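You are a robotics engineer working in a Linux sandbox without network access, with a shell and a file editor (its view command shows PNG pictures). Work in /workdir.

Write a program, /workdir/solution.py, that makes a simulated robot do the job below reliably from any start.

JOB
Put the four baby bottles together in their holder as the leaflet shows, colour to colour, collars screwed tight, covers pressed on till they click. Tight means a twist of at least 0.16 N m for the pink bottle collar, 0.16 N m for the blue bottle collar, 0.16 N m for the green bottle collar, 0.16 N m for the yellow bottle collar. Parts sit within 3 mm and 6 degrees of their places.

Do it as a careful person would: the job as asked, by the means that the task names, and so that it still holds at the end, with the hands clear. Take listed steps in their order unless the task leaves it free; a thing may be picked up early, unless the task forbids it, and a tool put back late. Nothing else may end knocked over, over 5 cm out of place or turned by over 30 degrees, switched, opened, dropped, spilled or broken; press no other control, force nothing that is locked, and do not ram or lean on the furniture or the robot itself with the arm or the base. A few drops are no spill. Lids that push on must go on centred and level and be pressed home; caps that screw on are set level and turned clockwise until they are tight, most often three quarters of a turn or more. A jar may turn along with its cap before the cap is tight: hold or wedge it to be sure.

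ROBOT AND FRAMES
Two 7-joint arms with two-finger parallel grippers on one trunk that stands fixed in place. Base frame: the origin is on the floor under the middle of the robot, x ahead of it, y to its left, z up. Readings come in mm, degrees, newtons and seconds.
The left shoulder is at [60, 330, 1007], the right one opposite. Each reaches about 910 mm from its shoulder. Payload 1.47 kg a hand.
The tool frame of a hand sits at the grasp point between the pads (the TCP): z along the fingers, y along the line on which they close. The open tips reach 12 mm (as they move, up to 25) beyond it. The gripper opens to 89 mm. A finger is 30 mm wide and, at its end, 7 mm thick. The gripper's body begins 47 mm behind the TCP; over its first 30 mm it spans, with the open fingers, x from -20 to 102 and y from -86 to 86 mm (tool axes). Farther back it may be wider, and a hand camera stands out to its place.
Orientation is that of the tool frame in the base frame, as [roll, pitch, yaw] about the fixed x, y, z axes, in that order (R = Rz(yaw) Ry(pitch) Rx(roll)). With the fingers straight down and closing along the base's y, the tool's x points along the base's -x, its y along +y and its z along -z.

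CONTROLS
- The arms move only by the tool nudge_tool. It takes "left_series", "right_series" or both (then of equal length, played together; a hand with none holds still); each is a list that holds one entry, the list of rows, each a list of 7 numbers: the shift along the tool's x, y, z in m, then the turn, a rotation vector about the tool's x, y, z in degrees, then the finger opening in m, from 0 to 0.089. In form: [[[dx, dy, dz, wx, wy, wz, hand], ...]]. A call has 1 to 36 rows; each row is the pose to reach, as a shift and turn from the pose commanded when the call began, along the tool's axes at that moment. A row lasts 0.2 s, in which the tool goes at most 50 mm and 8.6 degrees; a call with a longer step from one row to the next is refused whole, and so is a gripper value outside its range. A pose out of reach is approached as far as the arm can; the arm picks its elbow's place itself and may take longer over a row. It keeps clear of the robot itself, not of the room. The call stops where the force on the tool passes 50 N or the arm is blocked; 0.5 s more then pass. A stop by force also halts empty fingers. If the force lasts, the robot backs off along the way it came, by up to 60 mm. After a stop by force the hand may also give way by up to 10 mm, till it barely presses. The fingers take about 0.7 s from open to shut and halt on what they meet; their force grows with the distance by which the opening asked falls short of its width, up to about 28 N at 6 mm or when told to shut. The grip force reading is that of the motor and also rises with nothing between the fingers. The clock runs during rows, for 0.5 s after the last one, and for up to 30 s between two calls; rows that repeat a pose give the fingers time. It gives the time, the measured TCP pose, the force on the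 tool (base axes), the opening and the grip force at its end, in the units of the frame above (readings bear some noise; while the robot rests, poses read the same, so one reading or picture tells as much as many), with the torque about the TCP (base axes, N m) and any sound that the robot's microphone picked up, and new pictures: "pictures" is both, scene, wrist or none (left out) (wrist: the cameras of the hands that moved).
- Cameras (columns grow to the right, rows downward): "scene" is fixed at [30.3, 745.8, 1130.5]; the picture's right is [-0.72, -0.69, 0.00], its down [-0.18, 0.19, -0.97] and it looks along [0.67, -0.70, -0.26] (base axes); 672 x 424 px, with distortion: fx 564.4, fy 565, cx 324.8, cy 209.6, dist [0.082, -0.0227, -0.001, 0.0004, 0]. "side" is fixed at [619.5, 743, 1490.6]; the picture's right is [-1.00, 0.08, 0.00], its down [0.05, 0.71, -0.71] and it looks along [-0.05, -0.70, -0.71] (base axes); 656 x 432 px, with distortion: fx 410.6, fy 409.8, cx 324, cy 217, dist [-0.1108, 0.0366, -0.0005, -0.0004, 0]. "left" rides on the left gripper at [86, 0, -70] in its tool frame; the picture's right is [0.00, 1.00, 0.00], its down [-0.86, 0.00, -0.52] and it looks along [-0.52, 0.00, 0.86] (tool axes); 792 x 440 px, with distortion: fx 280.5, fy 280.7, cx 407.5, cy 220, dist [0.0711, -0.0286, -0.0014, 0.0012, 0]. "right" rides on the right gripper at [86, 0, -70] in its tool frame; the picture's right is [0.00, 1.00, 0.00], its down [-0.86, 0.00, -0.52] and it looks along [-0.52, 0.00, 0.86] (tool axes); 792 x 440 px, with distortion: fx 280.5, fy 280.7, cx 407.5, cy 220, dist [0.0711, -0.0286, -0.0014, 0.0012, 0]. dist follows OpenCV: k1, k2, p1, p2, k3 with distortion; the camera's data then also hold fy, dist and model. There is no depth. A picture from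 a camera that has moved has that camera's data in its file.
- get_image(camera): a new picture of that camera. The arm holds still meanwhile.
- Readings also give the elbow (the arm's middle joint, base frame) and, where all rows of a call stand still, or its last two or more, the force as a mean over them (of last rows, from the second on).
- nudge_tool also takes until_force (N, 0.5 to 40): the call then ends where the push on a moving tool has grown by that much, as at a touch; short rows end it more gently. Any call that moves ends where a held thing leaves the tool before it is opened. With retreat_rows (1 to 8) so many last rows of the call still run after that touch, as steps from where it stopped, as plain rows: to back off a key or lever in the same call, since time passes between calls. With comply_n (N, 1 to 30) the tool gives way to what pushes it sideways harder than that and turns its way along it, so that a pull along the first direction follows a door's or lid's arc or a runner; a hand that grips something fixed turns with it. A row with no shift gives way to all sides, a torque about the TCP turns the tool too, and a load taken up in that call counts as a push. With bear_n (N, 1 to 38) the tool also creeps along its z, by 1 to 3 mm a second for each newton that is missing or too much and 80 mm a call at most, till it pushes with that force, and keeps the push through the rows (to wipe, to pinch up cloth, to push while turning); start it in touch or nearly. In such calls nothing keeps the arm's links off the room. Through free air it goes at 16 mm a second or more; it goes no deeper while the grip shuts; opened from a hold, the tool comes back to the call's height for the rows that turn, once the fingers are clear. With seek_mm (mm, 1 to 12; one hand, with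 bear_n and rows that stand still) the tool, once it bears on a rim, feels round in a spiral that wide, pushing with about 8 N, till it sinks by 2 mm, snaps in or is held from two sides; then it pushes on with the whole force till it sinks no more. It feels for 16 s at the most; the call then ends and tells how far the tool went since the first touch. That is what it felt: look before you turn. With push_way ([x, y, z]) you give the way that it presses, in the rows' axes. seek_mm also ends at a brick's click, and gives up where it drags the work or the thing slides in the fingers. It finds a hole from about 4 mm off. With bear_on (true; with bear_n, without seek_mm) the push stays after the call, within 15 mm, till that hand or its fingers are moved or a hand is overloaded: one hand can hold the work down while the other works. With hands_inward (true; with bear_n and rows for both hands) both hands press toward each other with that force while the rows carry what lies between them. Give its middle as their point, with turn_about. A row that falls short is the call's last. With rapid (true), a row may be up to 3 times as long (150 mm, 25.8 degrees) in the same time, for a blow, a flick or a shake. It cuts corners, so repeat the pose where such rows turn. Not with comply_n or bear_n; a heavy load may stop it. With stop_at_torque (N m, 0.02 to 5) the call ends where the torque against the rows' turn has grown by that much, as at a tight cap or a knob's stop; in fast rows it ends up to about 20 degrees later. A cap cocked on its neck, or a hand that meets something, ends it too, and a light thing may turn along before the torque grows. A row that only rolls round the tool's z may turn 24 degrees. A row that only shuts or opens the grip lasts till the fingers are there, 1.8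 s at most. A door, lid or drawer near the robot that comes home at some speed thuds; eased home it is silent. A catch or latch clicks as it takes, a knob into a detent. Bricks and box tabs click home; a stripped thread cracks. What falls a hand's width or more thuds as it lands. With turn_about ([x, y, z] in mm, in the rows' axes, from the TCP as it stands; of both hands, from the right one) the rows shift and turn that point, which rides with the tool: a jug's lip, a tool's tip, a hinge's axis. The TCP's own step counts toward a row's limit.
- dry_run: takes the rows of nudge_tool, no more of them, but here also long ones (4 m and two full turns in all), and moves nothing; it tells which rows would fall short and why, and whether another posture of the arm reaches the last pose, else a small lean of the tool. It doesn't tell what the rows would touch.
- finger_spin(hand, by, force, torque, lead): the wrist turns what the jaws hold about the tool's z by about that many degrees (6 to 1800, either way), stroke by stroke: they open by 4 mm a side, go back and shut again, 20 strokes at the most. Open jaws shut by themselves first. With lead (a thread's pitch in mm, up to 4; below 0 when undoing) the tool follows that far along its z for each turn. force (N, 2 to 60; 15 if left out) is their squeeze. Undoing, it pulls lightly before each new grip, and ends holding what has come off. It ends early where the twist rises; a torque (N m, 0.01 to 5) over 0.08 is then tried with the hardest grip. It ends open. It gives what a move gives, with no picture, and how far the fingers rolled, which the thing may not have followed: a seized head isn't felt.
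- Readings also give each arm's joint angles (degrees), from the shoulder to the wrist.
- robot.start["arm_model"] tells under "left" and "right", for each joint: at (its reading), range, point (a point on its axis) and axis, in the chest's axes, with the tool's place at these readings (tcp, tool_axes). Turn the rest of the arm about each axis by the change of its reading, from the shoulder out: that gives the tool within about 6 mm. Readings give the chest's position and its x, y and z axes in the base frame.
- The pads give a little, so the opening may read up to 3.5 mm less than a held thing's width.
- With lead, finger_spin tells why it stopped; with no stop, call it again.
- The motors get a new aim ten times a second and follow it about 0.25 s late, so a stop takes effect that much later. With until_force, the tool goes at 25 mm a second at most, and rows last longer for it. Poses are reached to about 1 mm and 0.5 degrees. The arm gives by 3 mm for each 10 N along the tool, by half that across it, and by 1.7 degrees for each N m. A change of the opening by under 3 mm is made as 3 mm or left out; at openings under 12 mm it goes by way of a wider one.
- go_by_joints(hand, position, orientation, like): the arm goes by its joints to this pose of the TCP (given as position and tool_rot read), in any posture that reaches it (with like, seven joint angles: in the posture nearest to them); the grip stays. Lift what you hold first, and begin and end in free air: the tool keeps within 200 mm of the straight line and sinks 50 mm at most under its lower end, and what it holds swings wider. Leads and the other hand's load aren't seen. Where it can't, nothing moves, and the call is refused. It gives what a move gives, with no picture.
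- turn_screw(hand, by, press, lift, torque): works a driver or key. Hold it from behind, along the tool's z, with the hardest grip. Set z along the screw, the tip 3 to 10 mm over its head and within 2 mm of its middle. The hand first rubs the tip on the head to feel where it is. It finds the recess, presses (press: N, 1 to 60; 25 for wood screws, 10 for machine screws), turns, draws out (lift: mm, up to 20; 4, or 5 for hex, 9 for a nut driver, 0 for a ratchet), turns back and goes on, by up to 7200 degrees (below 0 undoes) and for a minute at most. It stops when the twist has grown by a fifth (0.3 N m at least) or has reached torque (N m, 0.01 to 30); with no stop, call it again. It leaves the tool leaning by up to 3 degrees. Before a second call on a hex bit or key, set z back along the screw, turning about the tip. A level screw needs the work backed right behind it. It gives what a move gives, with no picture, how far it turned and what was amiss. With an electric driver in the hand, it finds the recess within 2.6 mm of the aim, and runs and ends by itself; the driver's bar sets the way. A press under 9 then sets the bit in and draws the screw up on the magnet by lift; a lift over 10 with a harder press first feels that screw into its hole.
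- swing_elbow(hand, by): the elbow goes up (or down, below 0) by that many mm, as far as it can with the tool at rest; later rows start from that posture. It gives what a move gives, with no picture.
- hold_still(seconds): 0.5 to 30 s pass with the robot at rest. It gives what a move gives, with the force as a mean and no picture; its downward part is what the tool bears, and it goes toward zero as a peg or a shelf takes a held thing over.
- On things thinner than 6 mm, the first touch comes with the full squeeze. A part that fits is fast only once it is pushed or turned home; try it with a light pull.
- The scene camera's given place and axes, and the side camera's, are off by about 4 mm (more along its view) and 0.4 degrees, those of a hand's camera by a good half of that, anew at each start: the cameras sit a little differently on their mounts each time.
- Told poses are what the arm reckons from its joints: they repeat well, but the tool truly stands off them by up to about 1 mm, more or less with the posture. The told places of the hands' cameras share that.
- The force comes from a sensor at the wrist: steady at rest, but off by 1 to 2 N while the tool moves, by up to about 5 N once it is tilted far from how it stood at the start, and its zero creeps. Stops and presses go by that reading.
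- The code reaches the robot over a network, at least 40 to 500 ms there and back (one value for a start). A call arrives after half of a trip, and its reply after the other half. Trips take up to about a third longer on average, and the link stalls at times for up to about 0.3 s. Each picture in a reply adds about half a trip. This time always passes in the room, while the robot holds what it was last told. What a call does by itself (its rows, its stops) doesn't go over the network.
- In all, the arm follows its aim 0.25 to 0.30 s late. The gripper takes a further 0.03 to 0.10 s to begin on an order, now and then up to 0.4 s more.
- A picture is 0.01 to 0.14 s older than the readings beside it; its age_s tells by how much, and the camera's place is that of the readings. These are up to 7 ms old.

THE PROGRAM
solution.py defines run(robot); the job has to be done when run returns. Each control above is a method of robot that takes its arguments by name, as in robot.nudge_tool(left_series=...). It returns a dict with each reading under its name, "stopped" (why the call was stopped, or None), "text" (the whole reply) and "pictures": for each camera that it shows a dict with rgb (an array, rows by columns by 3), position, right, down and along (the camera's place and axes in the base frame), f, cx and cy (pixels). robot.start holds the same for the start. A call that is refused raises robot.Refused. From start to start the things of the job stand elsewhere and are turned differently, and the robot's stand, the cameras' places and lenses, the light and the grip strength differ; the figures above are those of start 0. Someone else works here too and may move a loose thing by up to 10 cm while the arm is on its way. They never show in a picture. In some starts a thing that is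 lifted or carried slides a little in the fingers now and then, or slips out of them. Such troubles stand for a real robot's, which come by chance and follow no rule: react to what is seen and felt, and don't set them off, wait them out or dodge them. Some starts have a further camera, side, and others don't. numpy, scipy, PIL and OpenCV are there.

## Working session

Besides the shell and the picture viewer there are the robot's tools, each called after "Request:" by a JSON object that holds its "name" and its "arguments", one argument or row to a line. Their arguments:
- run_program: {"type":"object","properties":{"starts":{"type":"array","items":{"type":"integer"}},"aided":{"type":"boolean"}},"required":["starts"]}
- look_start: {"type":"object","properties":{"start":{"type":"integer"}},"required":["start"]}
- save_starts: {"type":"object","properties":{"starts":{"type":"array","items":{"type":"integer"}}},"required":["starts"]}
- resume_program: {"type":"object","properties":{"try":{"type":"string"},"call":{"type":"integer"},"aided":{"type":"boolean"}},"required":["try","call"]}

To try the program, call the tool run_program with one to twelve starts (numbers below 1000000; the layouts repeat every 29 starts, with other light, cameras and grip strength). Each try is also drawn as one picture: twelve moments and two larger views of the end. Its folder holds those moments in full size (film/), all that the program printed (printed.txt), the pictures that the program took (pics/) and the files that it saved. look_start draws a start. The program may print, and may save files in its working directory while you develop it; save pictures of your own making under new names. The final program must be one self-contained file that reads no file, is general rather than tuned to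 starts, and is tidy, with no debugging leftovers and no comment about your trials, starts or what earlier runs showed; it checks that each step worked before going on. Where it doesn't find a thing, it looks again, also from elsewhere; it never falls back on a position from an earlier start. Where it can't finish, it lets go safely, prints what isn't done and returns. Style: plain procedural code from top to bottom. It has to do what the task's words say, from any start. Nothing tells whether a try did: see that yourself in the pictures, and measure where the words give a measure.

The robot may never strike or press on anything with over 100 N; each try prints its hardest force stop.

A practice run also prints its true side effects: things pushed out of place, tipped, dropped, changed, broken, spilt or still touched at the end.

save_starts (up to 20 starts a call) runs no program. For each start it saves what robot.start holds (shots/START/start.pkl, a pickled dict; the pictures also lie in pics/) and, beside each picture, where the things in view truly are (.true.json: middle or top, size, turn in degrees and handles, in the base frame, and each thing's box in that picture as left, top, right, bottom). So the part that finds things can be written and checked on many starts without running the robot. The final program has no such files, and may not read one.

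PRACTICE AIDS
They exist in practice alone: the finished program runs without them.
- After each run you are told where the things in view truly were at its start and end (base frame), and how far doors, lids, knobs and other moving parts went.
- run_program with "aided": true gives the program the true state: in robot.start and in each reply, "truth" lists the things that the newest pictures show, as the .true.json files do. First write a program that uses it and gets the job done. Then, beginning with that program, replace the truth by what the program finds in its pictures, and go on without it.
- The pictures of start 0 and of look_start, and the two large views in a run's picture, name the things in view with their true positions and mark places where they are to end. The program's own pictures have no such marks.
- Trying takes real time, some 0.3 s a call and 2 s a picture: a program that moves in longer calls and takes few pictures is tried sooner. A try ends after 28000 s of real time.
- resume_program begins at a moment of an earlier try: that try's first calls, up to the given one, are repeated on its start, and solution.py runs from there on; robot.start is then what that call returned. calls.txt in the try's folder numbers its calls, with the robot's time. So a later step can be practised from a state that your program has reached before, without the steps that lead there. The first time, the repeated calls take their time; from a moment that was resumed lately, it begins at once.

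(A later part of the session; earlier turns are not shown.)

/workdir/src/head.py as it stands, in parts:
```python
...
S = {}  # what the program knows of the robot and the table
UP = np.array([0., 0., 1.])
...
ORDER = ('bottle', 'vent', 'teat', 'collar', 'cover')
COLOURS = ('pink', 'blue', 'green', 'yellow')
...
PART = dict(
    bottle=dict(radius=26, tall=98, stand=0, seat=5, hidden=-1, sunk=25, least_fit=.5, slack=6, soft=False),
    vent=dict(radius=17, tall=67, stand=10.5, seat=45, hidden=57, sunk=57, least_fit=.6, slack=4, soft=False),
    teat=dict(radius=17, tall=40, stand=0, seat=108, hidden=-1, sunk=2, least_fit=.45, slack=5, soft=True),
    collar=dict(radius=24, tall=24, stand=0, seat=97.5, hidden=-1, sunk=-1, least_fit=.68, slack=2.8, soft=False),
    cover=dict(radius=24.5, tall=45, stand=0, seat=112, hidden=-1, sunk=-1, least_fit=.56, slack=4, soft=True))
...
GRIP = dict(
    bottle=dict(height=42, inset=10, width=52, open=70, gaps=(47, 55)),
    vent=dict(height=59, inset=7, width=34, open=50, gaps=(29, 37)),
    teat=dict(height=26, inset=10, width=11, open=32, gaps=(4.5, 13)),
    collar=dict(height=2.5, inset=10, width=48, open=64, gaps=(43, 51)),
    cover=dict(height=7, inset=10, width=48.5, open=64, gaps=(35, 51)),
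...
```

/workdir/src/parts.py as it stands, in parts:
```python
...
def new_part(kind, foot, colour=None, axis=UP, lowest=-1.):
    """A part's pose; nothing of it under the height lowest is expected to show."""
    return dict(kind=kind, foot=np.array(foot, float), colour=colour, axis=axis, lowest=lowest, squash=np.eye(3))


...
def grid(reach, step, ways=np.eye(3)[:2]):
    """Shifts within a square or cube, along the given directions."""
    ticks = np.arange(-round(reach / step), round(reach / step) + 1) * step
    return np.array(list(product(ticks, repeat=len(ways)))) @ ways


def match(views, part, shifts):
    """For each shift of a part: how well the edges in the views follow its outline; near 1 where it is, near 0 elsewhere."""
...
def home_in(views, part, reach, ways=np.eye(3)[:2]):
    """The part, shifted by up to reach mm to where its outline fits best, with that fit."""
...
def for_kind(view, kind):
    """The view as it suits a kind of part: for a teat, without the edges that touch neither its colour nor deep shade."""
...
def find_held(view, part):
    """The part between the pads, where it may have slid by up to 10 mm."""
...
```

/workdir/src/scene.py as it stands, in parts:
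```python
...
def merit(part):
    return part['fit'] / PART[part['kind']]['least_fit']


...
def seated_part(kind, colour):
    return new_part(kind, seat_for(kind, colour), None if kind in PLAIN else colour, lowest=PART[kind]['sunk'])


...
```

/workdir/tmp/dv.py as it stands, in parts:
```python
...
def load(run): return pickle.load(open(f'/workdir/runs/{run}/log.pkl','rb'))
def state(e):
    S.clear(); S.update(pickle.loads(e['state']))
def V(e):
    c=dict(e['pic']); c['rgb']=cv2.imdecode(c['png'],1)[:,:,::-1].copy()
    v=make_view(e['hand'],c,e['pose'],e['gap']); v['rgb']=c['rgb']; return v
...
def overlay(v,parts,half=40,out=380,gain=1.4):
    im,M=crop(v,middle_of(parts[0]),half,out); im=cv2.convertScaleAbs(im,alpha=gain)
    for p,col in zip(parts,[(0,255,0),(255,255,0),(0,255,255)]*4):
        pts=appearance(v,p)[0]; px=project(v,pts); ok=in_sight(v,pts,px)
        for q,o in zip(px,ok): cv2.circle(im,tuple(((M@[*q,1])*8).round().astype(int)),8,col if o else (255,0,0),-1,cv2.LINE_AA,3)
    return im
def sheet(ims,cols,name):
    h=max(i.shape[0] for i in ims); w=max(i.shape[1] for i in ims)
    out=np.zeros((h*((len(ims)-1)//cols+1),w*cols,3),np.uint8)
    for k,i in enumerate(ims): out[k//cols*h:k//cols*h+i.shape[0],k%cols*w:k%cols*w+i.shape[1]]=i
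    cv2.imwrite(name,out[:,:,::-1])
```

```bash
cd /workdir; echo 44; sed -n '197,206p' runs/026_start44/trace.txt | cut -c1-230; echo 48; sed -n '4,14p;243,280p' runs/026_start48/trace.txt | cut -c1-200; echo 50; sed -n '140,156p;243,330p' runs/026_start50/trace.txt | cut -c1-170
```

```text
44
554 1180 plan_step cover pink -> plan left cover/pi(724.0 -97.1 740.6) f0.96 (751.1 222.2 852.6) w-12.0 lean 42 yaw 12 -9 
555 1184 neighbours_in_place -> True 
559 1192 take -> None gap 63.7 F(-0.30 -0.10 0.10) 
559 1192 put_on -> False 
568 1220 SURVEY pic 94 cpu 6 4 loose of 4 {'pink': 4, 'blue': 4, 'green': 4, 'yellow': 4} holder (750.5 104.4 770.1 -0.2) bias (0.56 0.25 0.18)
    cover/ye(624.2 -234.6 740.6) f1.08 cover/gr(553.2 -139.6 740.6) f1.04 cover/bl(643.7 -121.7 740.6) f1.01 cover/pi(723.9 -97.1 740.6) f0.92
568 1220 plan_step cover pink -> plan left cover/pi(723.9 -97.1 740.6) f0.92 (751.1 222.2 852.6) w-12.3 lean 42 yaw 12 -9 
574 1242 take -> None gap 63.7 F(-0.40 0.20 -0.20) 
574 1242 put_on -> False 
583 1270 SURVEY pic 104 cpu 5 4 loose of 4 {'pink': 4, 'blue': 4, 'green': 4, 'yellow': 4} holder (750.5 104.4 770.1 -0.2) bias (0.56 0.25 0.18)
48
    bottle/ye(680.4 373.6 740.6) f0.89 bottle/gr(583.1 338.0 740.6) f0.88 bottle/pi(740.1 290.3 740.6) f0.74 bottle/bl(550.8 423.2 740.6) f0.72 vent/(774.0 -231.6 751.1) f1.34 vent/(834.4 -204.2 751.1
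26 86 plan_step bottle yellow -> plan left bottle/ye(680.4 373.6 740.6) f0.89 (750.1 -12.1 745.6) w-3.0 lean 20 yaw 4 -26 
31 128 take -> bottle/ye(-21.0 -0.0 65.0)ax(3.5 -0.0 -9.4) f0.84 gap 52.0 F(0.10 -0.10 0.10) T(-0.6 -0.5 0.6) t0 
   STOP 32 stopped in row 7 (left hand): the held thing left the tool; the commanded pose is now the measured one (681.8 318.0 892.3) (0.20 0.00 0.10) 
33 132 bring_near -> None gap 0.0 F(0.00 0.00 0.00) 
33 132 put_on -> False 
42 160 SURVEY pic 27 cpu 35 20 loose of 20 {'pink': 0, 'blue': 0, 'green': 0, 'yellow': 0} holder (750.9 104.9 770.1 -0.4) bias (-0.0 2.0 0.6)
    bottle/ye(681.3 359.6 740.6) f0.88 bottle/gr(583.4 338.3 740.6) f0.85 bottle/bl(550.5 423.3 740.6) f0.74 bottle/pi(740.2 290.1 740.6) f0.73 vent/(773.8 -231.9 751.1) f1.30 vent/(834.2 -204.3 751.1
42 160 plan_step bottle yellow -> plan left bottle/ye(681.3 359.6 740.6) f0.88 (750.1 -12.1 745.6) w-3.2 lean 20 yaw 3 -26 
48 206 take -> bottle/ye(-19.7 -0.0 64.9)ax(3.4 0.0 -9.4) f0.90 gap 50.8 F(0.10 -0.10 0.00) T(0.1 -0.2 0.6) t0 
49 213 bring_near -> bottle/ye(-19.5 -0.0 65.0)ax(3.4 0.0 -9.4) f0.94 gap 50.8 F(0.00 0.00 0.00) T(-0.6 -0.3 0.5) t0 
648 1570 put_on -> True 
648 1570 plan_step cover yellow -> plan right cover/ye(641.3 -206.9 740.6) f1.00 (752.9 -11.0 852.6) w-2.9 lean 20 yaw 12 25 
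650 1578 neighbours_in_place -> True 
654 1586 take -> cover/ye(-7.2 0.0 32.3)ax(3.4 -0.0 -9.4) f1.05 gap 42.0 F(-0.5 0.1 0.7) 
   STOP 655 stopped in row 10 (right hand): the held thing left the tool; the commanded pose is now the measured one (672.0 -125.2 853.2) (-0.40 0.10 0.20) 
656 1590 bring_near -> None gap 0.0 F(0.00 0.00 0.00) 
656 1590 put_on -> False 
665 1619 SURVEY pic 128 cpu 28 1 loose of 6 {'pink': 5, 'blue': 5, 'green': 0, 'yellow': 4} holder (750.9 104.9 770.1 -0.4) bias (-0.0 2.0 0.6)
    cover/ye(718.1 -225.9 740.6) f0.59
665 1619 plan_step bottle green -> None 
674 1675 SURVEY pic 136 cpu 27 1 loose of 6 {'pink': 5, 'blue': 5, 'green': 0, 'yellow': 4} holder (750.9 104.9 770.1 -0.4) bias (-0.0 2.0 0.6)
    cover/ye(718.5 -225.8 740.6) f0.59
674 1675 plan_step bottle green -> None 
683 1729 SURVEY pic 144 cpu 27 1 loose of 6 {'pink': 5, 'blue': 5, 'green': 0, 'yellow': 4} holder (750.9 104.9 770.1 -0.4) bias (-0.0 2.0 0.6)
    cover/ye(718.5 -224.9 740.6) f0.57
683 1729 plan_step cover yellow -> None 
692 1784 SURVEY pic 152 cpu 27 1 loose of 6 {'pink': 5, 'blue': 5, 'green': 0, 'yellow': 4} holder (750.9 104.9 770.1 -0.4) bias (-0.0 2.0 0.6)
    cover/ye(718.6 -225.6 740.6) f0.57
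692 1784 plan_step cover yellow -> plan right cover/ye(718.6 -225.6 740.6) f0.57 (752.9 -11.0 852.6) w-7.1 lean 42 yaw 9 25 
698 1823 take -> cover/ye(-14.8 0.0 33.6)ax(6.7 -0.0 -7.4) f0.80 gap 42.0 F(-0.7 -0.4 2.7) 
699 1829 bring_near -> cover/ye(-14.0 -0.0 36.2)ax(6.7 0.0 -7.4) f0.98 gap 42.0 F(0.00 0.00 0.00) 
   UNSEEN pic 154 collar/ye(752.9 -11.0 833.1) f1.03 -> collar/ye(752.7 -11.3 833.1) f0.36
701 1835 lower -> -1.29 gap 42.0 F(0.0 -0.3 0.8) 
703 1838 put_aside -> None 
703 1838 put_on -> False 
712 1867 SURVEY pic 163 cpu 27 1 loose of 6 {'pink': 5, 'blue': 5, 'green': 0, 'yellow': 4} holder (750.9 104.9 770.1 -0.4) bias (-0.0 2.0 0.6)
    cover/ye(567.5 4.5 740.6) f0.67
712 1867 plan_step cover yellow -> plan left cover/ye(567.5 4.5 740.6) f0.67 (752.9 -11.0 852.6) w-2.7 lean 22 yaw -33 -26 
718 1906 take -> cover/ye(-9.6 0.0 33.5)ax(3.7 -0.0 -9.3) f0.72 gap 42.4 F(-0.3 0.4 2.4) 
719 1910 bring_near -> cover/ye(-7.1 -0.0 31.1)ax(3.7 0.0 -9.3) f0.64 gap 42.4 F(0.00 0.00 0.00) 
721 1914 lower -> 38.51 gap 42.4 F(0.10 -0.20 0.10) 
722 1931 seat_load -> False gap 42.4 F(-0.9 -0.4 6.9) 
723 1934 bring_near -> cover/ye(-6.1 -0.0 27.5)ax(3.7 0.0 -9.3) f0.64 gap 42.0 F(0.00 0.00 0.00) 
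725 1937 lower -> 41.25 gap 42.0 F(0.10 0.10 0.40) 
726 1955 seat_load -> False gap 41.6 F(0.8 -0.7 6.8) 
727 1957 bring_near -> cover/ye(-5.7 -0.0 25.3)ax(3.7 -0.0 -9.3) f0.66 gap 41.6 F(0.00 0.00 0.00) 
   UNSEEN pic 167 collar/ye(752.9 -11.0 833.1) f1.03 -> collar/ye(747.7 -8.8 833.1) f0.27
729 1963 lower -> 8.28 gap 41.6 F(-0.1 -0.4 -2.6) 
50
276 753 put_on -> True 
288 779 stroke (748.8 221.0 837.1) -> (0.02 0.02 0.06 0.04) gap 56.3 F(-0.30 -0.40 0.20) 
299 801 stroke (748.8 221.0 836.3) -> (0.04 0.01 0.03 0.04) gap 56.0 F(-0.1 -0.8 0.3) 
310 824 stroke (748.8 221.0 835.7) -> (0.05 0.06 0.05 0.07) gap 56.0 F(0.30 -0.20 0.30) 
321 847 stroke (748.8 221.0 834.9) -> (0.03 0.03 0.06 0.05) gap 56.3 F(0.2 -0.8 0.2) 
332 868 stroke (748.8 221.0 834.4) -> (0.06 0.07 0.09 0.08) gap 55.6 F(0.40 -0.50 0.50) 
343 890 stroke (748.8 221.0 833.5) -> (0.05 0.05 0.06 0.07) gap 55.6 F(0.50 -0.50 0.40) 
      tw 0.34 gap 41.6 F(-8.1 2.8 31.6) B-83/z794/t1 C53/z845/t1
      tw 0.31 gap 41.6 F(-4.4 3.3 31.4) B-104/z794/t1 C31/z845/t1
354 912 stroke (748.8 221.0 832.8) -> (0.05 0.03 0.34 0.31) gap 56.0 F(0.4 -0.3 0.9) 
      tw 0.25 gap 41.6 F(-7.3 3.3 29.8) B-125/z794/t1 C9/z845/t1
      tw 0.28 gap 41.6 F(-6.3 3.9 29.8) B-146/z795/t3 C-12/z845/t3
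      tw 0.33 gap 41.6 F(-5.2 3.6 30.7) B-168/z795/t3 C-34/z846/t3
      tw 0.20 gap 41.6 F(-6.4 3.5 32.9) B170/z795/t3 C-57/z846/t3
365 934 stroke (748.8 221.0 832.7) -> (0.25 0.28 0.33 0.20) gap 55.6 F(0.2 -0.7 0.6) 
367 936 let_go -> collar/pi(750.1 222.3 833.5) f0.80 T(0.15 0.32 0.51) t0 
367 936 screw_tight -> True 
630 1562 plan_step cover yellow -> plan right cover/ye(621.3 -240.6 741.0) f1.09 (750.6 -11.2 853.0) w-3.4 lean 20 yaw -6 25 
632 1569 neighbours_in_place -> True 
636 1578 take -> cover/ye(-8.6 0.0 33.6)ax(3.4 -0.0 -9.4) f1.10 gap 41.3 F(0.0 -0.2 2.7) 
637 1584 bring_near -> cover/ye(-4.3 -0.0 31.3)ax(3.4 0.0 -9.4) f0.84 gap 41.3 F(0.00 0.00 0.00) 
639 1589 lower -> 7.98 gap 46.5 F(0.30 0.20 0.40) 
640 1607 seat_load -> False gap 46.5 F(1.8 -0.9 5.9) 
641 1610 bring_near -> cover/ye(-4.4 -0.0 30.7)ax(3.4 -0.0 -9.4) f0.83 gap 46.5 F(0.00 0.00 0.00) 
643 1615 lower -> 8.53 gap 46.5 F(0.00 -0.40 0.50) 
644 1633 seat_load -> False gap 46.5 F(2.3 0.9 5.6) 
645 1636 bring_near -> cover/ye(-3.9 -0.0 30.5)ax(3.4 0.0 -9.4) f0.79 gap 46.5 F(0.00 0.00 0.00) 
647 1642 lower -> 4.48 gap 46.5 F(0.2 -0.5 1.5) 
648 1659 seat_load -> False gap 46.5 F(1.7 -1.7 6.6) 
650 1665 lower -> 18.05 gap 46.5 F(-0.8 -0.4 1.4) 
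652 1667 put_aside -> None 
652 1667 put_on -> False 
661 1696 SURVEY pic 123 cpu 6 1 loose of 1 {'pink': 5, 'blue': 5, 'green': 5, 'yellow': 4} holder (750.6 105.4 770.5 0.0) bias (0.49 0.51 -0.02)
    cover/ye(522.5 -33.8 741.0) f0.65
661 1696 plan_step cover yellow -> plan right cover/ye(522.5 -33.8 741.0) f0.65 (750.6 -11.2 853.0) w-2.9 lean 20 yaw 33 25 
668 1718 take -> cover/ye(-9.2 0.0 33.7)ax(3.4 -0.0 -9.4) f0.73 gap 41.6 F(-0.2 0.1 2.8) 
669 1724 bring_near -> cover/ye(-8.8 -0.0 32.2)ax(3.4 0.0 -9.4) f0.55 gap 41.6 F(0.00 0.00 0.00) 
671 1728 lower -> 33.82 gap 41.6 F(0.1 0.3 1.1) 
672 1746 seat_load -> False gap 41.6 F(0.6 -0.2 6.1) 
673 1748 bring_near -> cover/ye(-4.6 0.0 24.2)ax(3.4 -0.0 -9.4) f0.59 gap 41.3 F(0.00 0.00 0.00) 
675 1751 lower -> 40.09 gap 41.3 F(0.20 0.10 0.40) 
676 1770 seat_load -> False gap 41.3 F(-0.7 -0.8 5.5) 
677 1773 bring_near -> cover/ye(3.1 0.0 22.5)ax(3.4 -0.0 -9.4) f0.53 gap 41.3 F(0.00 0.00 0.00) 
679 1776 lower -> 39.53 gap 41.3 F(0.4 0.2 0.7) 
   STOP 680 stopped in row 3 (right hand): it sank and bears again, or is held from two sides; the commanded pose is now the measured one (744.5 -16.1 901.0) (-0.3 0.3 5.
680 1784 seat_load -> False gap 41.3 F(-0.3 0.3 5.2) 
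682 1790 lower -> 7.04 gap 41.3 F(0.20 0.20 0.30) 
684 1793 put_aside -> None 
684 1793 put_on -> False 
693 1822 SURVEY pic 136 cpu 6 1 loose of 1 {'pink': 5, 'blue': 5, 'green': 5, 'yellow': 4} holder (750.6 105.4 770.5 0.0) bias (0.49 0.51 -0.02)
    cover/ye(585.1 -22.6 741.0) f0.69
693 1822 plan_step cover yellow -> plan right cover/ye(585.1 -22.6 741.0) f0.69 (750.6 -11.2 853.0) w-2.8 lean 20 yaw 30 25 
700 1844 take -> cover/ye(-9.2 0.0 33.1)ax(3.4 0.0 -9.4) f0.66 gap 41.6 F(-0.3 0.1 2.4) 
701 1849 bring_near -> cover/ye(-5.5 0.0 36.4)ax(3.4 0.0 -9.4) f0.55 gap 41.6 F(0.00 0.00 0.00) 
703 1853 lower -> 23.27 gap 41.6 F(0.2 -0.5 2.7) 
704 1870 seat_load -> False gap 41.6 F(0.1 -1.1 6.1) 
705 1873 bring_near -> cover/ye(-10.7 -0.0 32.9)ax(3.4 -0.0 -9.4) f0.54 gap 41.3 F(0.00 0.00 0.00) 
707 1878 lower -> 19.22 gap 41.6 F(0.6 0.9 2.4) 
   STOP 708 stopped in row 3 (right hand): it sank and bears again, or is held from two sides; the commanded pose is now the measured one (749.9 -11.6 898.2) (0.9 0.3 4.3
708 1882 seat_load -> False gap 40.9 F(0.9 0.3 4.3) 
709 1885 bring_near -> cover/ye(-11.8 -0.0 23.1)ax(3.4 -0.0 -9.4) f0.47 gap 40.9 F(0.00 0.00 0.00) 
711 1890 lower -> 14.59 gap 40.9 F(0.6 0.0 2.7) 
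712 1907 seat_load -> False gap 40.9 F(1.2 0.8 6.7) 
714 1914 lower -> 1.18 gap 40.9 F(0.00 -0.30 0.00) 
716 1916 put_aside -> None 
716 1916 put_on -> False 
725 1945 SURVEY pic 149 cpu 6 1 loose of 1 {'pink': 5, 'blue': 5, 'green': 5, 'yellow': 4} holder (750.6 105.4 770.5 0.0) bias (0.49 0.51 -0.02)
    cover/ye(584.7 -0.1 741.0) f0.67
725 1945 plan_step cover yellow -> plan right cover/ye(584.7 -0.1 741.0) f0.67 (750.6 -11.2 853.0) w-2.8 lean 20 yaw 32 25 
732 1967 take -> cover/ye(-9.4 -0.0 33.4)ax(3.4 -0.0 -9.4) f0.68 gap 41.6 F(0.1 -0.2 2.9) 
733 1972 bring_near -> cover/ye(-7.5 -0.0 35.5)ax(3.4 0.0 -9.4) f0.47 gap 41.6 F(0.00 0.00 0.00) 
735 1976 lower -> 29.81 gap 41.6 F(0.5 0.5 1.2) 
   STOP 736 stopped in row 3 (right hand): it sank and bears again, or is held from two sides; the commanded pose is now the measured one (747.1 -9.6 906.6) (0.7 0.5 3.7)
736 1987 seat_load -> False gap 41.6 F(0.7 0.5 3.7) 
737 1990 bring_near -> cover/ye(-12.3 -0.0 30.9)ax(3.4 -0.0 -9.4) f0.50 gap 41.6 F(0.00 0.00 0.00) 
739 1994 lower -> 24.27 gap 41.6 F(-0.10 -0.20 0.50) 
   STOP 740 stopped in row 3 (right hand): it sank and bears again, or is held from two sides; the commanded pose is now the measured one (754.3 -6.0 896.0) (0.7 -0.1 3.6
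740 2009 seat_load -> False gap 41.3 F(0.7 -0.1 3.6) 
741 2012 bring_near -> cover/ye(-12.9 -0.0 35.9)ax(3.4 0.0 -9.4) f0.56 gap 41.3 F(0.00 0.00 0.00) 
743 2017 lower -> 14.94 gap 40.9 F(0.10 0.00 0.20) 
   STOP 744 stopped in row 3 (right hand): it sank and bears again, or is held from two sides; the commanded pose is now the measured one (754.9 -8.5 895.9) (1.0 0.0 4.1)
744 2028 seat_load -> False gap 40.9 F(1.0 0.0 4.1) 
746 2034 lower -> -inf gap 40.9 F(-0.30 -0.40 0.00) 
748 2037 put_aside -> None 
748 2037 put_on -> False 
757 2066 SURVEY pic 162 cpu 6 1 loose of 1 {'pink': 5, 'blue': 5, 'green': 5, 'yellow': 4} holder (750.6 105.4 770.5 0.0) bias (0.49 0.51 -0.02)
    cover/ye(583.1 -5.1 741.0) f0.67
757 2066 plan_step cover yellow -> plan right cover/ye(583.1 -5.1 741.0) f0.67 (750.6 -11.2 853.0) w-2.8 lean 20 yaw 32 25 
764 2088 take -> cover/ye(-8.9 0.0 32.8)ax(3.4 -0.0 -9.4) f0.67 gap 41.6 F(0.2 -0.4 2.6) 
765 2093 bring_near -> cover/ye(-7.8 -0.0 31.4)ax(3.4 -0.0 -9.4) f0.54 gap 41.6 F(0.00 0.00 0.00) 
767 2097 lower -> 32.28 gap 41.6 F(1.2 -0.3 1.7) 
   STOP 768 stopped in row 3 (right hand): it sank and bears again, or is held from two sides; the commanded pose is now the measured one (747.9 -10.7 906.0) (1.0 0.2 4.5
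768 2107 seat_load -> False gap 41.6 F(1.0 0.2 4.5) 
769 2110 bring_near -> cover/ye(-9.4 -0.0 27.8)ax(3.4 0.0 -9.4) f0.51 gap 41.6 F(0.00 0.00 0.00) 
771 2114 lower -> 20.70 gap 41.6 F(-0.2 -0.3 4.9) 
772 2132 seat_load -> False gap 41.6 F(-0.7 -1.1 5.8) 
773 2134 bring_near -> cover/ye(-12.6 -0.0 25.5)ax(3.4 0.0 -9.4) f0.56 gap 41.3 F(0.00 0.00 0.00) 
775 2138 lower -> 23.75 gap 41.3 F(-0.20 -0.50 0.30) 
776 2157 seat_load -> False gap 40.9 F(0.7 0.2 6.0) 
   STOP 777 stopped in row 18 (right hand): the held thing left the tool; the commanded pose is now the measured one (593.0 6.7 781.8) (0.10 -0.50 -0.30) 
778 2164 lower -> -1.24 gap 0.0 F(0.20 -0.50 0.30) 
780 2166 put_aside -> None 
780 2166 put_on -> False 
789 2195 SURVEY pic 175 cpu 6 0 loose of 1 {'pink': 5, 'blue': 5, 'green': 5, 'yellow': 4} holder (750.6 105.4 770.5 0.0) bias (0.49 0.51 -0.02)
   
```

```bash
cd /workdir; cat > tmp/q.py <<'E'
exec(open('/workdir/tmp/dv.py').read())
L=load('026_start50')
for i,e in enumerate(L):
    if 108<=i<=126: print(i,e['tag'],e['call'],e['hand'],e['pose'][0],e['gap'])
ims=[]
for i in (110,111,112,113,114):
    e=L[i]; state(e); v=V(e)
    ims.append(cv2.resize(v['rgb'][:, 176:616],None,fx=1.1,fy=1.1))
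for i in (123,):
    e=L[i]; state(e); v=V(e); ims.append(cv2.resize(v['rgb'][:, 176:616],None,fx=1.1,fy=1.1))
sheet(ims,3,'tmp/o.png')
E
python tmp/q.py
```

```text
108 bring_near/g 623 left [711.4  81.  930.5] 41.3
109 let_go/g 630 left [749.   66.8 963. ] 63.7
110 take/g 632 right [ 617.61 -240.21  949.02] 88.9
111 take/g 634 right [ 618.01 -240.21  826.32] 64.0
112 bring_near/g 637 right [711.11 -29.51 932.42] 41.3
113 bring_near/g 641 right [706.61 -29.31 922.52] 46.5
114 bring_near/g 645 right [705.91 -31.51 921.62] 46.5
115 look_at/survey 653 right [ 671.51  -27.71 1014.02] 88.5
116 look_at/survey 654 right [ 643.61 -205.31 1013.22] 88.5
117 look_at/survey 655 right [ 521.81 -183.91 1013.72] 88.5
118 look_at/survey 656 right [ 555.31  -28.81 1013.62] 88.5
119 look_at/survey 658 left [ 662.7  213.1 1014.1] 88.9
120 look_at/survey 659 left [ 641.3  385.8 1013.1] 88.9
121 look_at/survey 660 left [ 528.2  359.1 1013.5] 88.9
122 look_at/survey 661 left [ 535.7  217.4 1013.8] 88.9
123 take/g 663 right [519.71 -35.21 949.42] 88.5
124 take/g 665 right [517.01 -35.41 827.02] 63.7
125 bring_near/g 669 right [711.51 -29.31 931.72] 41.6
126 bring_near/g 673 right [711.11 -28.71 926.12] 41.3
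```

View /workdir/tmp/o.png

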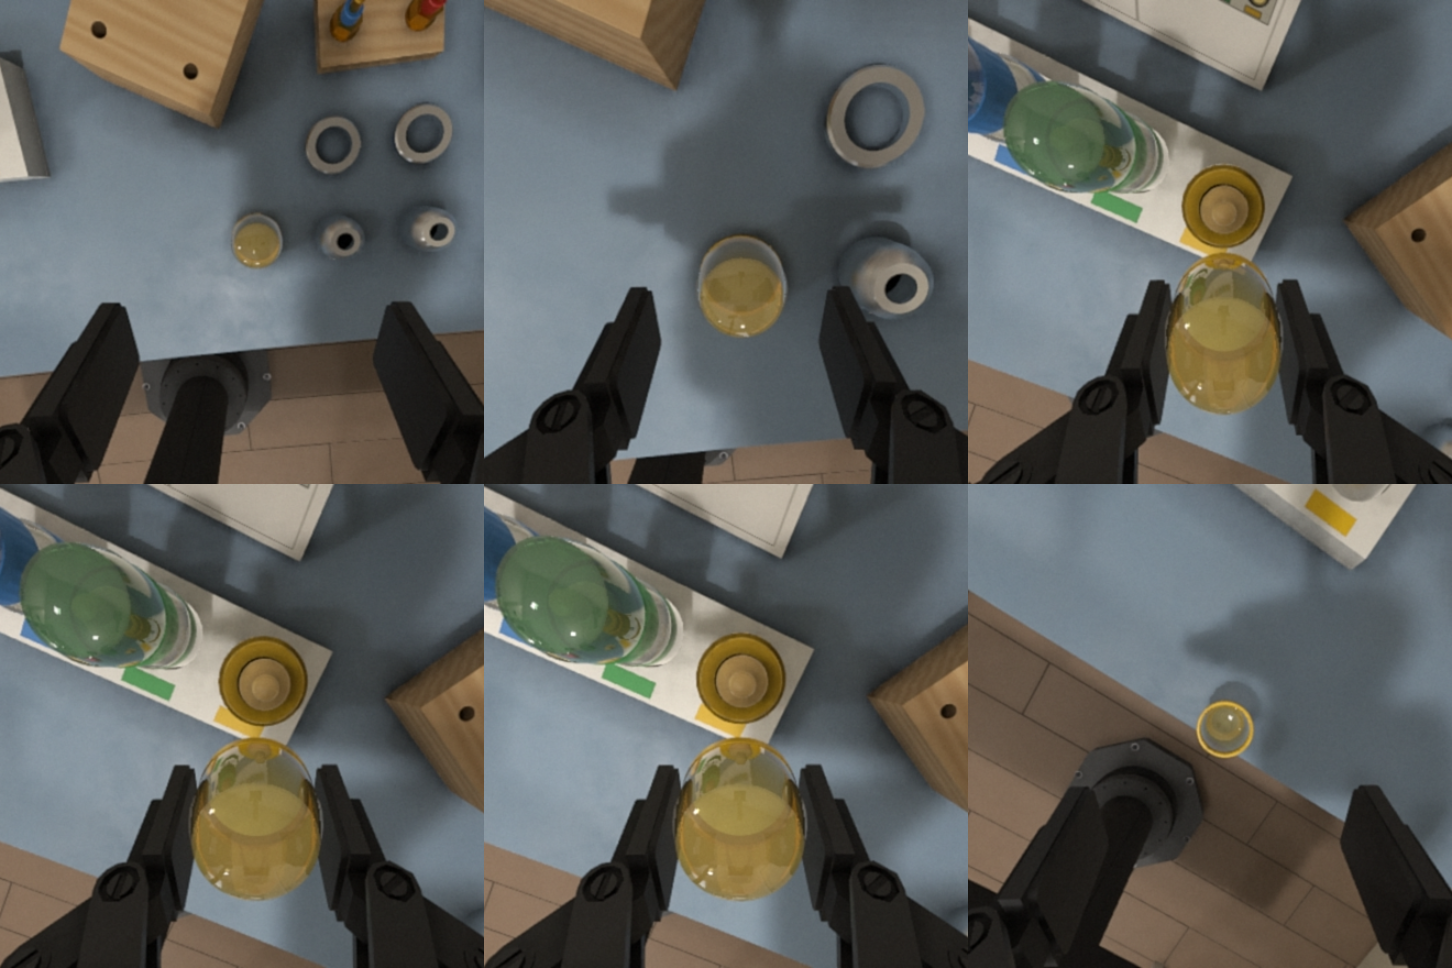

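```bash
cd /workdir; sed -n '647,654p' runs/026_start50/calls.txt | cut -c1-420; echo; cat runs/02[56]_start*/trace.txt runs/025_start*/printed.txt 2>/dev/null | grep " lower -> " | awk '{print $5}' | sort -n | awk '{a[NR]=$1} END{for(i=1;i<=NR;i++) if (a[i]>5||a[i]<-3) printf "%s ",a[i]; print "n",NR}'; cat runs/026_start*/trace.txt runs/025_start*/printed.txt | grep "bring_near -> cover.* T(" | sed 's/.*cover.\(..\)(\(.*\))ax.* f\([0-9.]*\) gap \([0-9.]*\).*T(\(.*\)) t\(.*\)/\1 \2 f\3 g\4 T \5 t\6/' | paste - - 
```

```text
647 1641.5 s nudge_tool
648 1659.2 s nudge_tool
649 1663.5 s nudge_tool
650 1664.8 s nudge_tool
651 1666.0 s nudge_tool
652 1667.2 s nudge_tool
653 1670.1 s nudge_tool
654 1673.1 s nudge_tool

-inf -inf 6.40 7.04 7.98 8.28 8.53 12.40 12.95 13.45 14.07 14.59 14.85 14.94 15.51 15.80 18.05 19.22 20.70 21.85 23.27 23.75 24.27 29.81 32.28 33.82 38.51 39.53 40.09 41.25 n 344
pi -5.2 -0.0 31.5 f0.74 g41.6 T -0.3 -1.2 1.7 t1 	bl -6.7 -0.0 32.0 f0.83 g42.9 T -0.4 -0.8 -0.3 t1 
bl -5.9 0.0 31.9 f0.79 g42.4 T -0.1 -1.1 1.1 t0 	pi -7.4 -0.0 32.0 f0.87 g42.4 T -0.2 0.4 1.8 t0 
bl -7.2 0.0 31.7 f0.78 g41.6 T -0.7 -0.2 1.8 t0 	pi -7.4 0.0 31.8 f0.89 g42.2 T 0.28 -0.34 0.27 t1 
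bl -7.0 0.0 31.2 f0.77 g41.1 T 0.7 0.5 0.2 t0 	pi -6.0 0.0 31.7 f0.82 g42.0 T 1.2 -0.9 1.7 t0 
bl -6.6 0.0 31.3 f0.79 g41.6 T 1.2 -0.9 1.2 t0 	pi -6.8 -0.0 32.3 f0.75 g41.2 T 0.1 0.1 1.5 t0 
bl -7.5 -0.0 31.0 f0.77 g41.2 T -0.3 -0.9 1.6 t0 	pi -7.2 -0.0 32.0 f0.92 g42.9 T 0.7 -0.5 1.3 t0 
bl -7.7 0.0 32.3 f0.85 g43.2 T -0.5 0.3 1.2 t0 	pi -4.2 0.0 30.3 f0.89 g41.3 T 1.3 0.4 3.7 t0 
bl -6.1 0.0 31.8 f0.85 g42.0 T -0.2 0.2 2.7 t0 	pi -7.3 0.0 31.1 f0.84 g43.2 T 0.0 -0.1 1.6 t0 
bl -6.3 0.0 31.2 f0.80 g42.9 T 0.2 -0.7 1.9 t0 	pi -5.3 -0.0 31.0 f0.80 g41.6 T 1.4 0.1 2.6 t0 
bl -6.0 -0.0 31.4 f0.73 g41.2 T 1.2 0.0 2.1 t0 	pi -6.7 0.0 32.0 f0.80 g41.9 T -0.3 -0.0 1.8 t0 
bl -7.7 0.0 32.5 f0.81 g42.5 T -0.2 0.6 1.6 t0 	pi -5.9 0.0 31.9 f0.92 g42.4 T 1.4 -0.8 2.7 t1 
bl -6.4 0.0 31.7 f0.92 g42.0 T 1.4 -0.8 2.5 t0 	pi -4.4 0.0 30.1 f0.75 g41.3 T 2.2 -0.7 3.0 t0 
bl -5.0 0.0 31.8 f0.75 g41.3 T 1.3 -0.3 1.1 t0 	pi -6.4 0.0 31.2 f0.78 g42.1 T 0.1 1.4 2.0 t0 
bl -7.3 0.0 31.5 f0.80 g42.9 T -1.0 1.5 0.1 t0 	pi -9.6 -0.0 33.4 f0.97 g42.8 T -0.6 0.7 0.6 t0 
bl -6.4 -0.0 32.5 f0.78 g41.6 T 0.2 0.8 0.9 t0 	pi -7.7 0.0 32.3 f0.92 g42.7 T -0.0 0.4 2.0 t0 
bl -6.4 0.0 32.2 f0.87 g42.7 T 0.6 -0.0 1.1 t0 	
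```

```bash
cd /workdir; cat > tmp/q.py <<'E'
exec(open('/workdir/tmp/dv.py').read())
L=load('026_start48')
state(L[127]); vs=[V(e) for e in L[120:128]]
print([e['tag'] for e in L[119:129]])
for c in COLOURS:
    print(c,[(p['kind'],p['foot']) for p in S['stacks'][c][-1:]], ['%s %.2f'%(k,merit(home_in([for_kind(v,k) for v in vs],seated_part(k,c),6,np.eye(3)))) for k in ORDER])
ims=[overlay(vs[i],[S['stacks']['green'][-1]],80,360) for i in (0,3,4,7)]
p=new_part('cover',[718.1,-225.9,740.6])
ims+=[overlay(vs[i],[p],60,360) for i in (0,1,2,3)]
L=load('026_start44')
for i,e in enumerate(L):
    if e['call'] and 553<e['call']<560: print(i,e['tag'],e['pose'][0]); state(e); ims.append(cv2.resize(V(e)['rgb'][:,176:616],(360,360)))
sheet(ims,4,'tmp/o.png')
E
python tmp/q.py; sed -n '555,561p' runs/026_start44/calls.txt | cut -c1-500
```

```text
['bring_near/g', 'look_at/survey', 'look_at/survey', 'look_at/survey', 'look_at/survey', 'look_at/survey', 'look_at/survey', 'look_at/survey', 'look_at/survey', 'look_at/survey']
pink [('cover', array([750.46, 223.23, 852.6 ]))] ['bottle 0.84', 'vent 0.58', 'teat 0.10', 'collar 0.68', 'cover 1.21']
blue [('cover', array([749.78, 145.32, 852.6 ]))] ['bottle 0.70', 'vent 0.50', 'teat 0.06', 'collar 0.56', 'cover 1.17']
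green [('cover', array([752.01,  67.23, 852.6 ]))] ['bottle 0.70', 'vent 0.47', 'teat 0.10', 'collar 0.52', 'cover 0.97']
yellow [('collar', array([752.93, -11.  , 833.1 ]))] ['bottle 1.00', 'vent 0.86', 'teat 1.44', 'collar 1.22', 'cover 0.63']
83 let_go/g [752.4 140.1 926.4]
84 take/g [712.6 -99.7 953.4]
85 take/g [712.  -99.3 826. ]
555 1183.9 s nudge_tool
556 1185.4 s nudge_tool
557 1187.4 s nudge_tool
558 1190.6 s nudge_tool
559 1191.6 s nudge_tool
560 1195.7 s nudge_tool
561 1198.5 s nudge_tool
```

View /workdir/tmp/o.png

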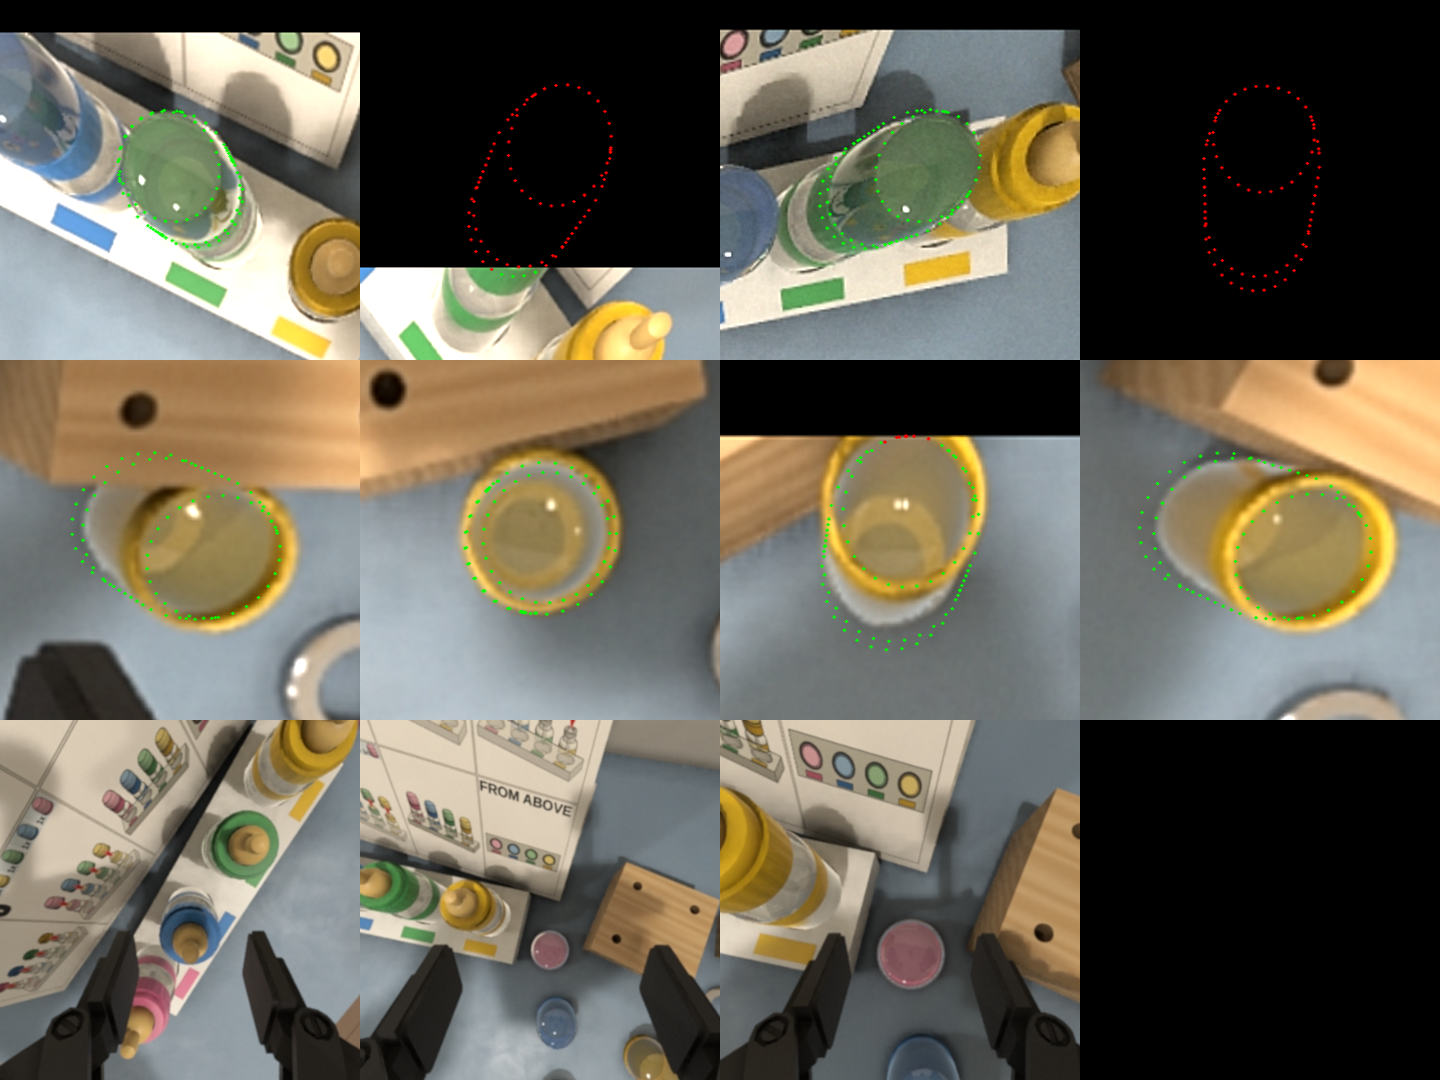

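```bash
cd /workdir; cat > tmp/q.py <<'E'
exec(open('/workdir/tmp/dv.py').read())
import glob
cases=[]
for run in sorted(glob.glob('runs/02[56]_start*')):
    L=load(run[5:])
    for i,e in enumerate(L):
        if e['tag'].startswith('bring_near') and L[i-1]['tag'].startswith('take') and e['gap']>3:
            st=pickle.loads(e['state']); p0=pickle.loads(L[i-1]['state'])
            gone=[p for p in p0['loose'] if not any(np.allclose(p['foot'],q['foot']) for q in st['loose'])]
            if gone: cases.append((run[5:],i,gone[0]['kind'],gone[0]['colour'],e))
pickle.dump(cases,open('tmp/held.pkl','wb'))
print(len(cases))
from scipy.optimize import minimize
res=[]
for run,i,kind,col,e in cases:
    if kind!='cover' or col not in('pink','blue'): continue
    state(e); v=V(e)
    t=[t for t in e['truth'] if col in t['name'] and 'cover' in t['name']]
    if not t: continue
    foot=np.array(t[0]['centre'])-22*UP
    y=v['tool'][1][:,1]; x=np.cross(y,UP); 
    best=None
    for by in (.8,.825,.85,.875,.9):
        for bx in (1,1.025,1.05,1.075,1.1):
            p=dict(new_part('cover',foot),squash=np.eye(3)+(by-1)*np.outer(y,y)+(bx-1)*np.outer(x,x))
            sh=grid(1.5,.25); f=match([v],p,sh)
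            if best is None or f.max()>best[0]: best=(f.max(),by,bx,*sh[f.argmax()][:2])
    print(run,col,'gap %.1f %.3f'%(e['gap'],e['gap']/48.5),np.array(best))
E
python tmp/q.py
```

```text
324
025_start39 pink gap 41.3 0.852 [ 0.76  0.9   1.    0.25 -0.5 ]
025_start39 blue gap 41.3 0.852 [ 0.87  0.88  1.    0.75 -0.5 ]
025_start40 pink gap 42.1 0.868 [ 0.8   0.9   1.   -1.    1.25]
025_start40 blue gap 42.9 0.885 [ 0.77  0.88  1.   -1.    1.25]
025_start41 pink gap 42.8 0.882 [ 0.89  0.88  1.02 -0.25  0.75]
025_start41 blue gap 41.6 0.858 [0.82 0.9  1.   0.   1.  ]
025_start42 pink gap 42.7 0.880 [ 0.91  0.9   1.02 -0.75  0.25]
025_start42 blue gap 42.7 0.880 [0.83 0.9  1.   0.25 0.  ]
026_start43 pink gap 41.6 0.858 [ 0.77  0.9   1.   -1.   -0.75]
026_start43 blue gap 42.9 0.885 [ 0.8   0.88  1.    0.25 -0.5 ]
026_start44 blue gap 42.4 0.874 [ 0.75  0.9   1.   -0.5  -1.25]
026_start45 pink gap 42.4 0.874 [ 0.85  0.9   1.   -0.75  0.75]
026_start45 blue gap 41.6 0.858 [ 0.85  0.9   1.02 -1.5   0.  ]
026_start46 pink gap 42.2 0.870 [ 0.87  0.88  1.    0.5  -0.75]
026_start46 blue gap 41.1 0.847 [0.79 0.88 1.   1.   0.25]
026_start47 pink gap 42.0 0.866 [ 0.8   0.88  1.    0.5  -1.25]
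026_start47 blue gap 41.6 0.858 [ 0.82  0.88  1.    0.5  -1.25]
026_start48 pink gap 41.2 0.849 [ 0.79  0.88  1.   -0.5   0.5 ]
026_start48 blue gap 41.2 0.849 [ 0.83  0.88  1.   -1.   -0.25]
026_start49 pink gap 42.9 0.885 [ 0.95  0.9   1.    0.25 -0.25]
026_start49 blue gap 43.2 0.891 [ 0.85  0.9   1.   -1.    0.25]
026_start50 pink gap 41.3 0.852 [ 0.89  0.9   1.   -1.    0.5 ]
026_start50 blue gap 42.0 0.866 [ 0.84  0.9   1.   -1.5   0.25]
026_start51 pink gap 43.2 0.891 [ 0.83  0.9   1.   -0.5  -0.25]
026_start51 blue gap 42.9 0.885 [ 0.79  0.9   1.02 -1.   -0.75]
026_start52 pink gap 41.6 0.858 [0.83 0.9  1.   0.   0.5 ]
026_start52 blue gap 41.2 0.849 [0.77 0.88 1.02 0.25 0.5 ]
026_start53 pink gap 41.9 0.864 [ 0.83  0.9   1.   -1.   -0.75]
026_start53 blue gap 42.5 0.876 [ 0.8   0.9   1.02 -1.25  0.5 ]
026_start54 pink gap 42.4 0.874 [ 0.94  0.9   1.02 -0.5  -1.25]
026_start54 blue gap 42.0 0.866 [ 0.95  0.9   1.02 -0.25 -1.  ]
```

```bash
cd /workdir; cat > tmp/held.py <<'E'
exec(open('/workdir/tmp/dv.py').read())
import re,os
cases=pickle.load(open('tmp/held.pkl','rb'))
names=dict(bottle='baby bottle', vent='vent', teat='bottle teat', collar='collar', cover='cover')
out=[]
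for run,i,kind,col,e in cases:
    f=f'runs/{run}/trace.txt' if os.path.exists(f'runs/{run}/trace.txt') else f'runs/{run}/printed.txt'
    takes=[(int(m[1]),m) for m in re.finditer(r'^(\d+) \d+ take -> (\w+)/\w*\((.*?)\)ax\((.*?)\)',open(f).read(),re.M)]
    m=[m for c,m in takes if c<e['call']][-1]
    ax=np.array(m[4].split(),float); load_=new_part(kind,np.array(m[3].split(),float),col,ax/np.linalg.norm(ax))
    pos,rot=e['pose']; mid=pos+rot@(load_['foot']+load_['axis']*PART[kind]['tall']/2)
    ts=[t for t in e['truth'] if names[kind] in t['name'] and (col or '') in t['name'] and np.linalg.norm(t['centre']-mid)<15]
    out.append((run,i,kind,col,e,load_,np.array(ts[0]['centre']) if ts else None))
pickle.dump(out,open('tmp/held2.pkl','wb'))
E
python tmp/held.py; cat > tmp/q.py <<'E'
exec(open('/workdir/tmp/dv.py').read())
cases=pickle.load(open('tmp/held2.pkl','rb'))
import sys
def base(e,l,give):
    pos,rot=e['pose']; dent=1-(e['gap']+give)/GRIP[l['kind']]['width'] if PART[l['kind']]['soft'] else 0
    return dict(l,foot=pos+rot@l['foot'],axis=rot@l['axis'],squash=np.eye(3)-dent*np.outer(rot[:,1],rot[:,1]))
R={}
for run,i,kind,col,e,l,t in cases:
    if kind!='cover': continue
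    state(e); v=V(e); rot=e['pose'][1]
    fw=np.cross(rot[:,1],UP); fw*=np.sign(fw@rot[:,0])
    row=[]
    for give in (0,1.3,2.):
        p=base(e,l,give); q=find_held(v,p); d=q['foot']-p['foot']
        row+=[d@fw,d[2],q['fit']]
    tr=(t-22.3*UP-p['foot']) if t is not None else np.full(3,np.nan)
    R.setdefault(col,[]).append(row+[tr@fw,tr[2]])
    if np.abs(row[3:5]).max()>2 or (t is not None and np.abs(tr).max()>2): print(run,col,np.array(R[col][-1]))
for c in R: print(c,np.nanmedian(R[c],0),np.nanstd(R[c],0))
E
python tmp/q.py
```

```text
026_start43 pink [ 1.84  1.19  0.74  1.3   0.35  0.84  0.76 -0.49  0.83  1.88 -0.32]
026_start48 yellow [ 2.33 -1.37  0.98  1.77 -4.6   0.96  2.22 -1.62  0.92   nan   nan]
026_start48 yellow [1.42 3.2  0.61 1.12 2.51 0.61 1.02 2.28 0.61  nan  nan]
026_start50 yellow [ 5.1  -1.24  0.54  3.57 -3.54  0.55  5.56 -0.35  0.59   nan   nan]
026_start50 yellow [4.03 5.8  0.59 0.89 2.36 0.57 0.57 1.96 0.58  nan  nan]
pink [ 0.91  1.14  0.84  0.17 -0.11  0.87 -0.31 -0.64  0.83  0.53 -0.47] [0.85 0.73 0.07 0.59 0.49 0.05 0.53 0.51 0.04 0.81 0.47]
blue [ 0.68  0.85  0.79  0.19 -0.1   0.82 -0.13 -0.67  0.79  0.55 -0.25] [0.44 0.41 0.05 0.35 0.47 0.05 0.42 0.74 0.06 0.72 0.67]
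green [ 0.59  0.64  0.8  -0.   -0.11  0.86 -0.23 -0.66  0.81   nan   nan] [0.3  0.29 0.06 0.29 0.48 0.05 0.31 0.44 0.07  nan  nan]
yellow [ 1.18  1.46  0.85  0.18 -0.09  0.88 -0.06 -0.61  0.85   nan   nan] [1.29 1.7  0.13 0.88 1.6  0.14 1.33 1.08 0.12  nan  nan]/workdir/tmp/q.py:19: RuntimeWarning: All-NaN slice encountered
  for c in R: print(c,np.nanmedian(R[c],0),np.nanstd(R[c],0))
numpy/lib/_nanfunctions_impl.py:2015: RuntimeWarning: Degrees of freedom <= 0 for slice.
  var = nanvar(a, axis=axis, dtype=dtype, out=out, ddof=ddof,
```

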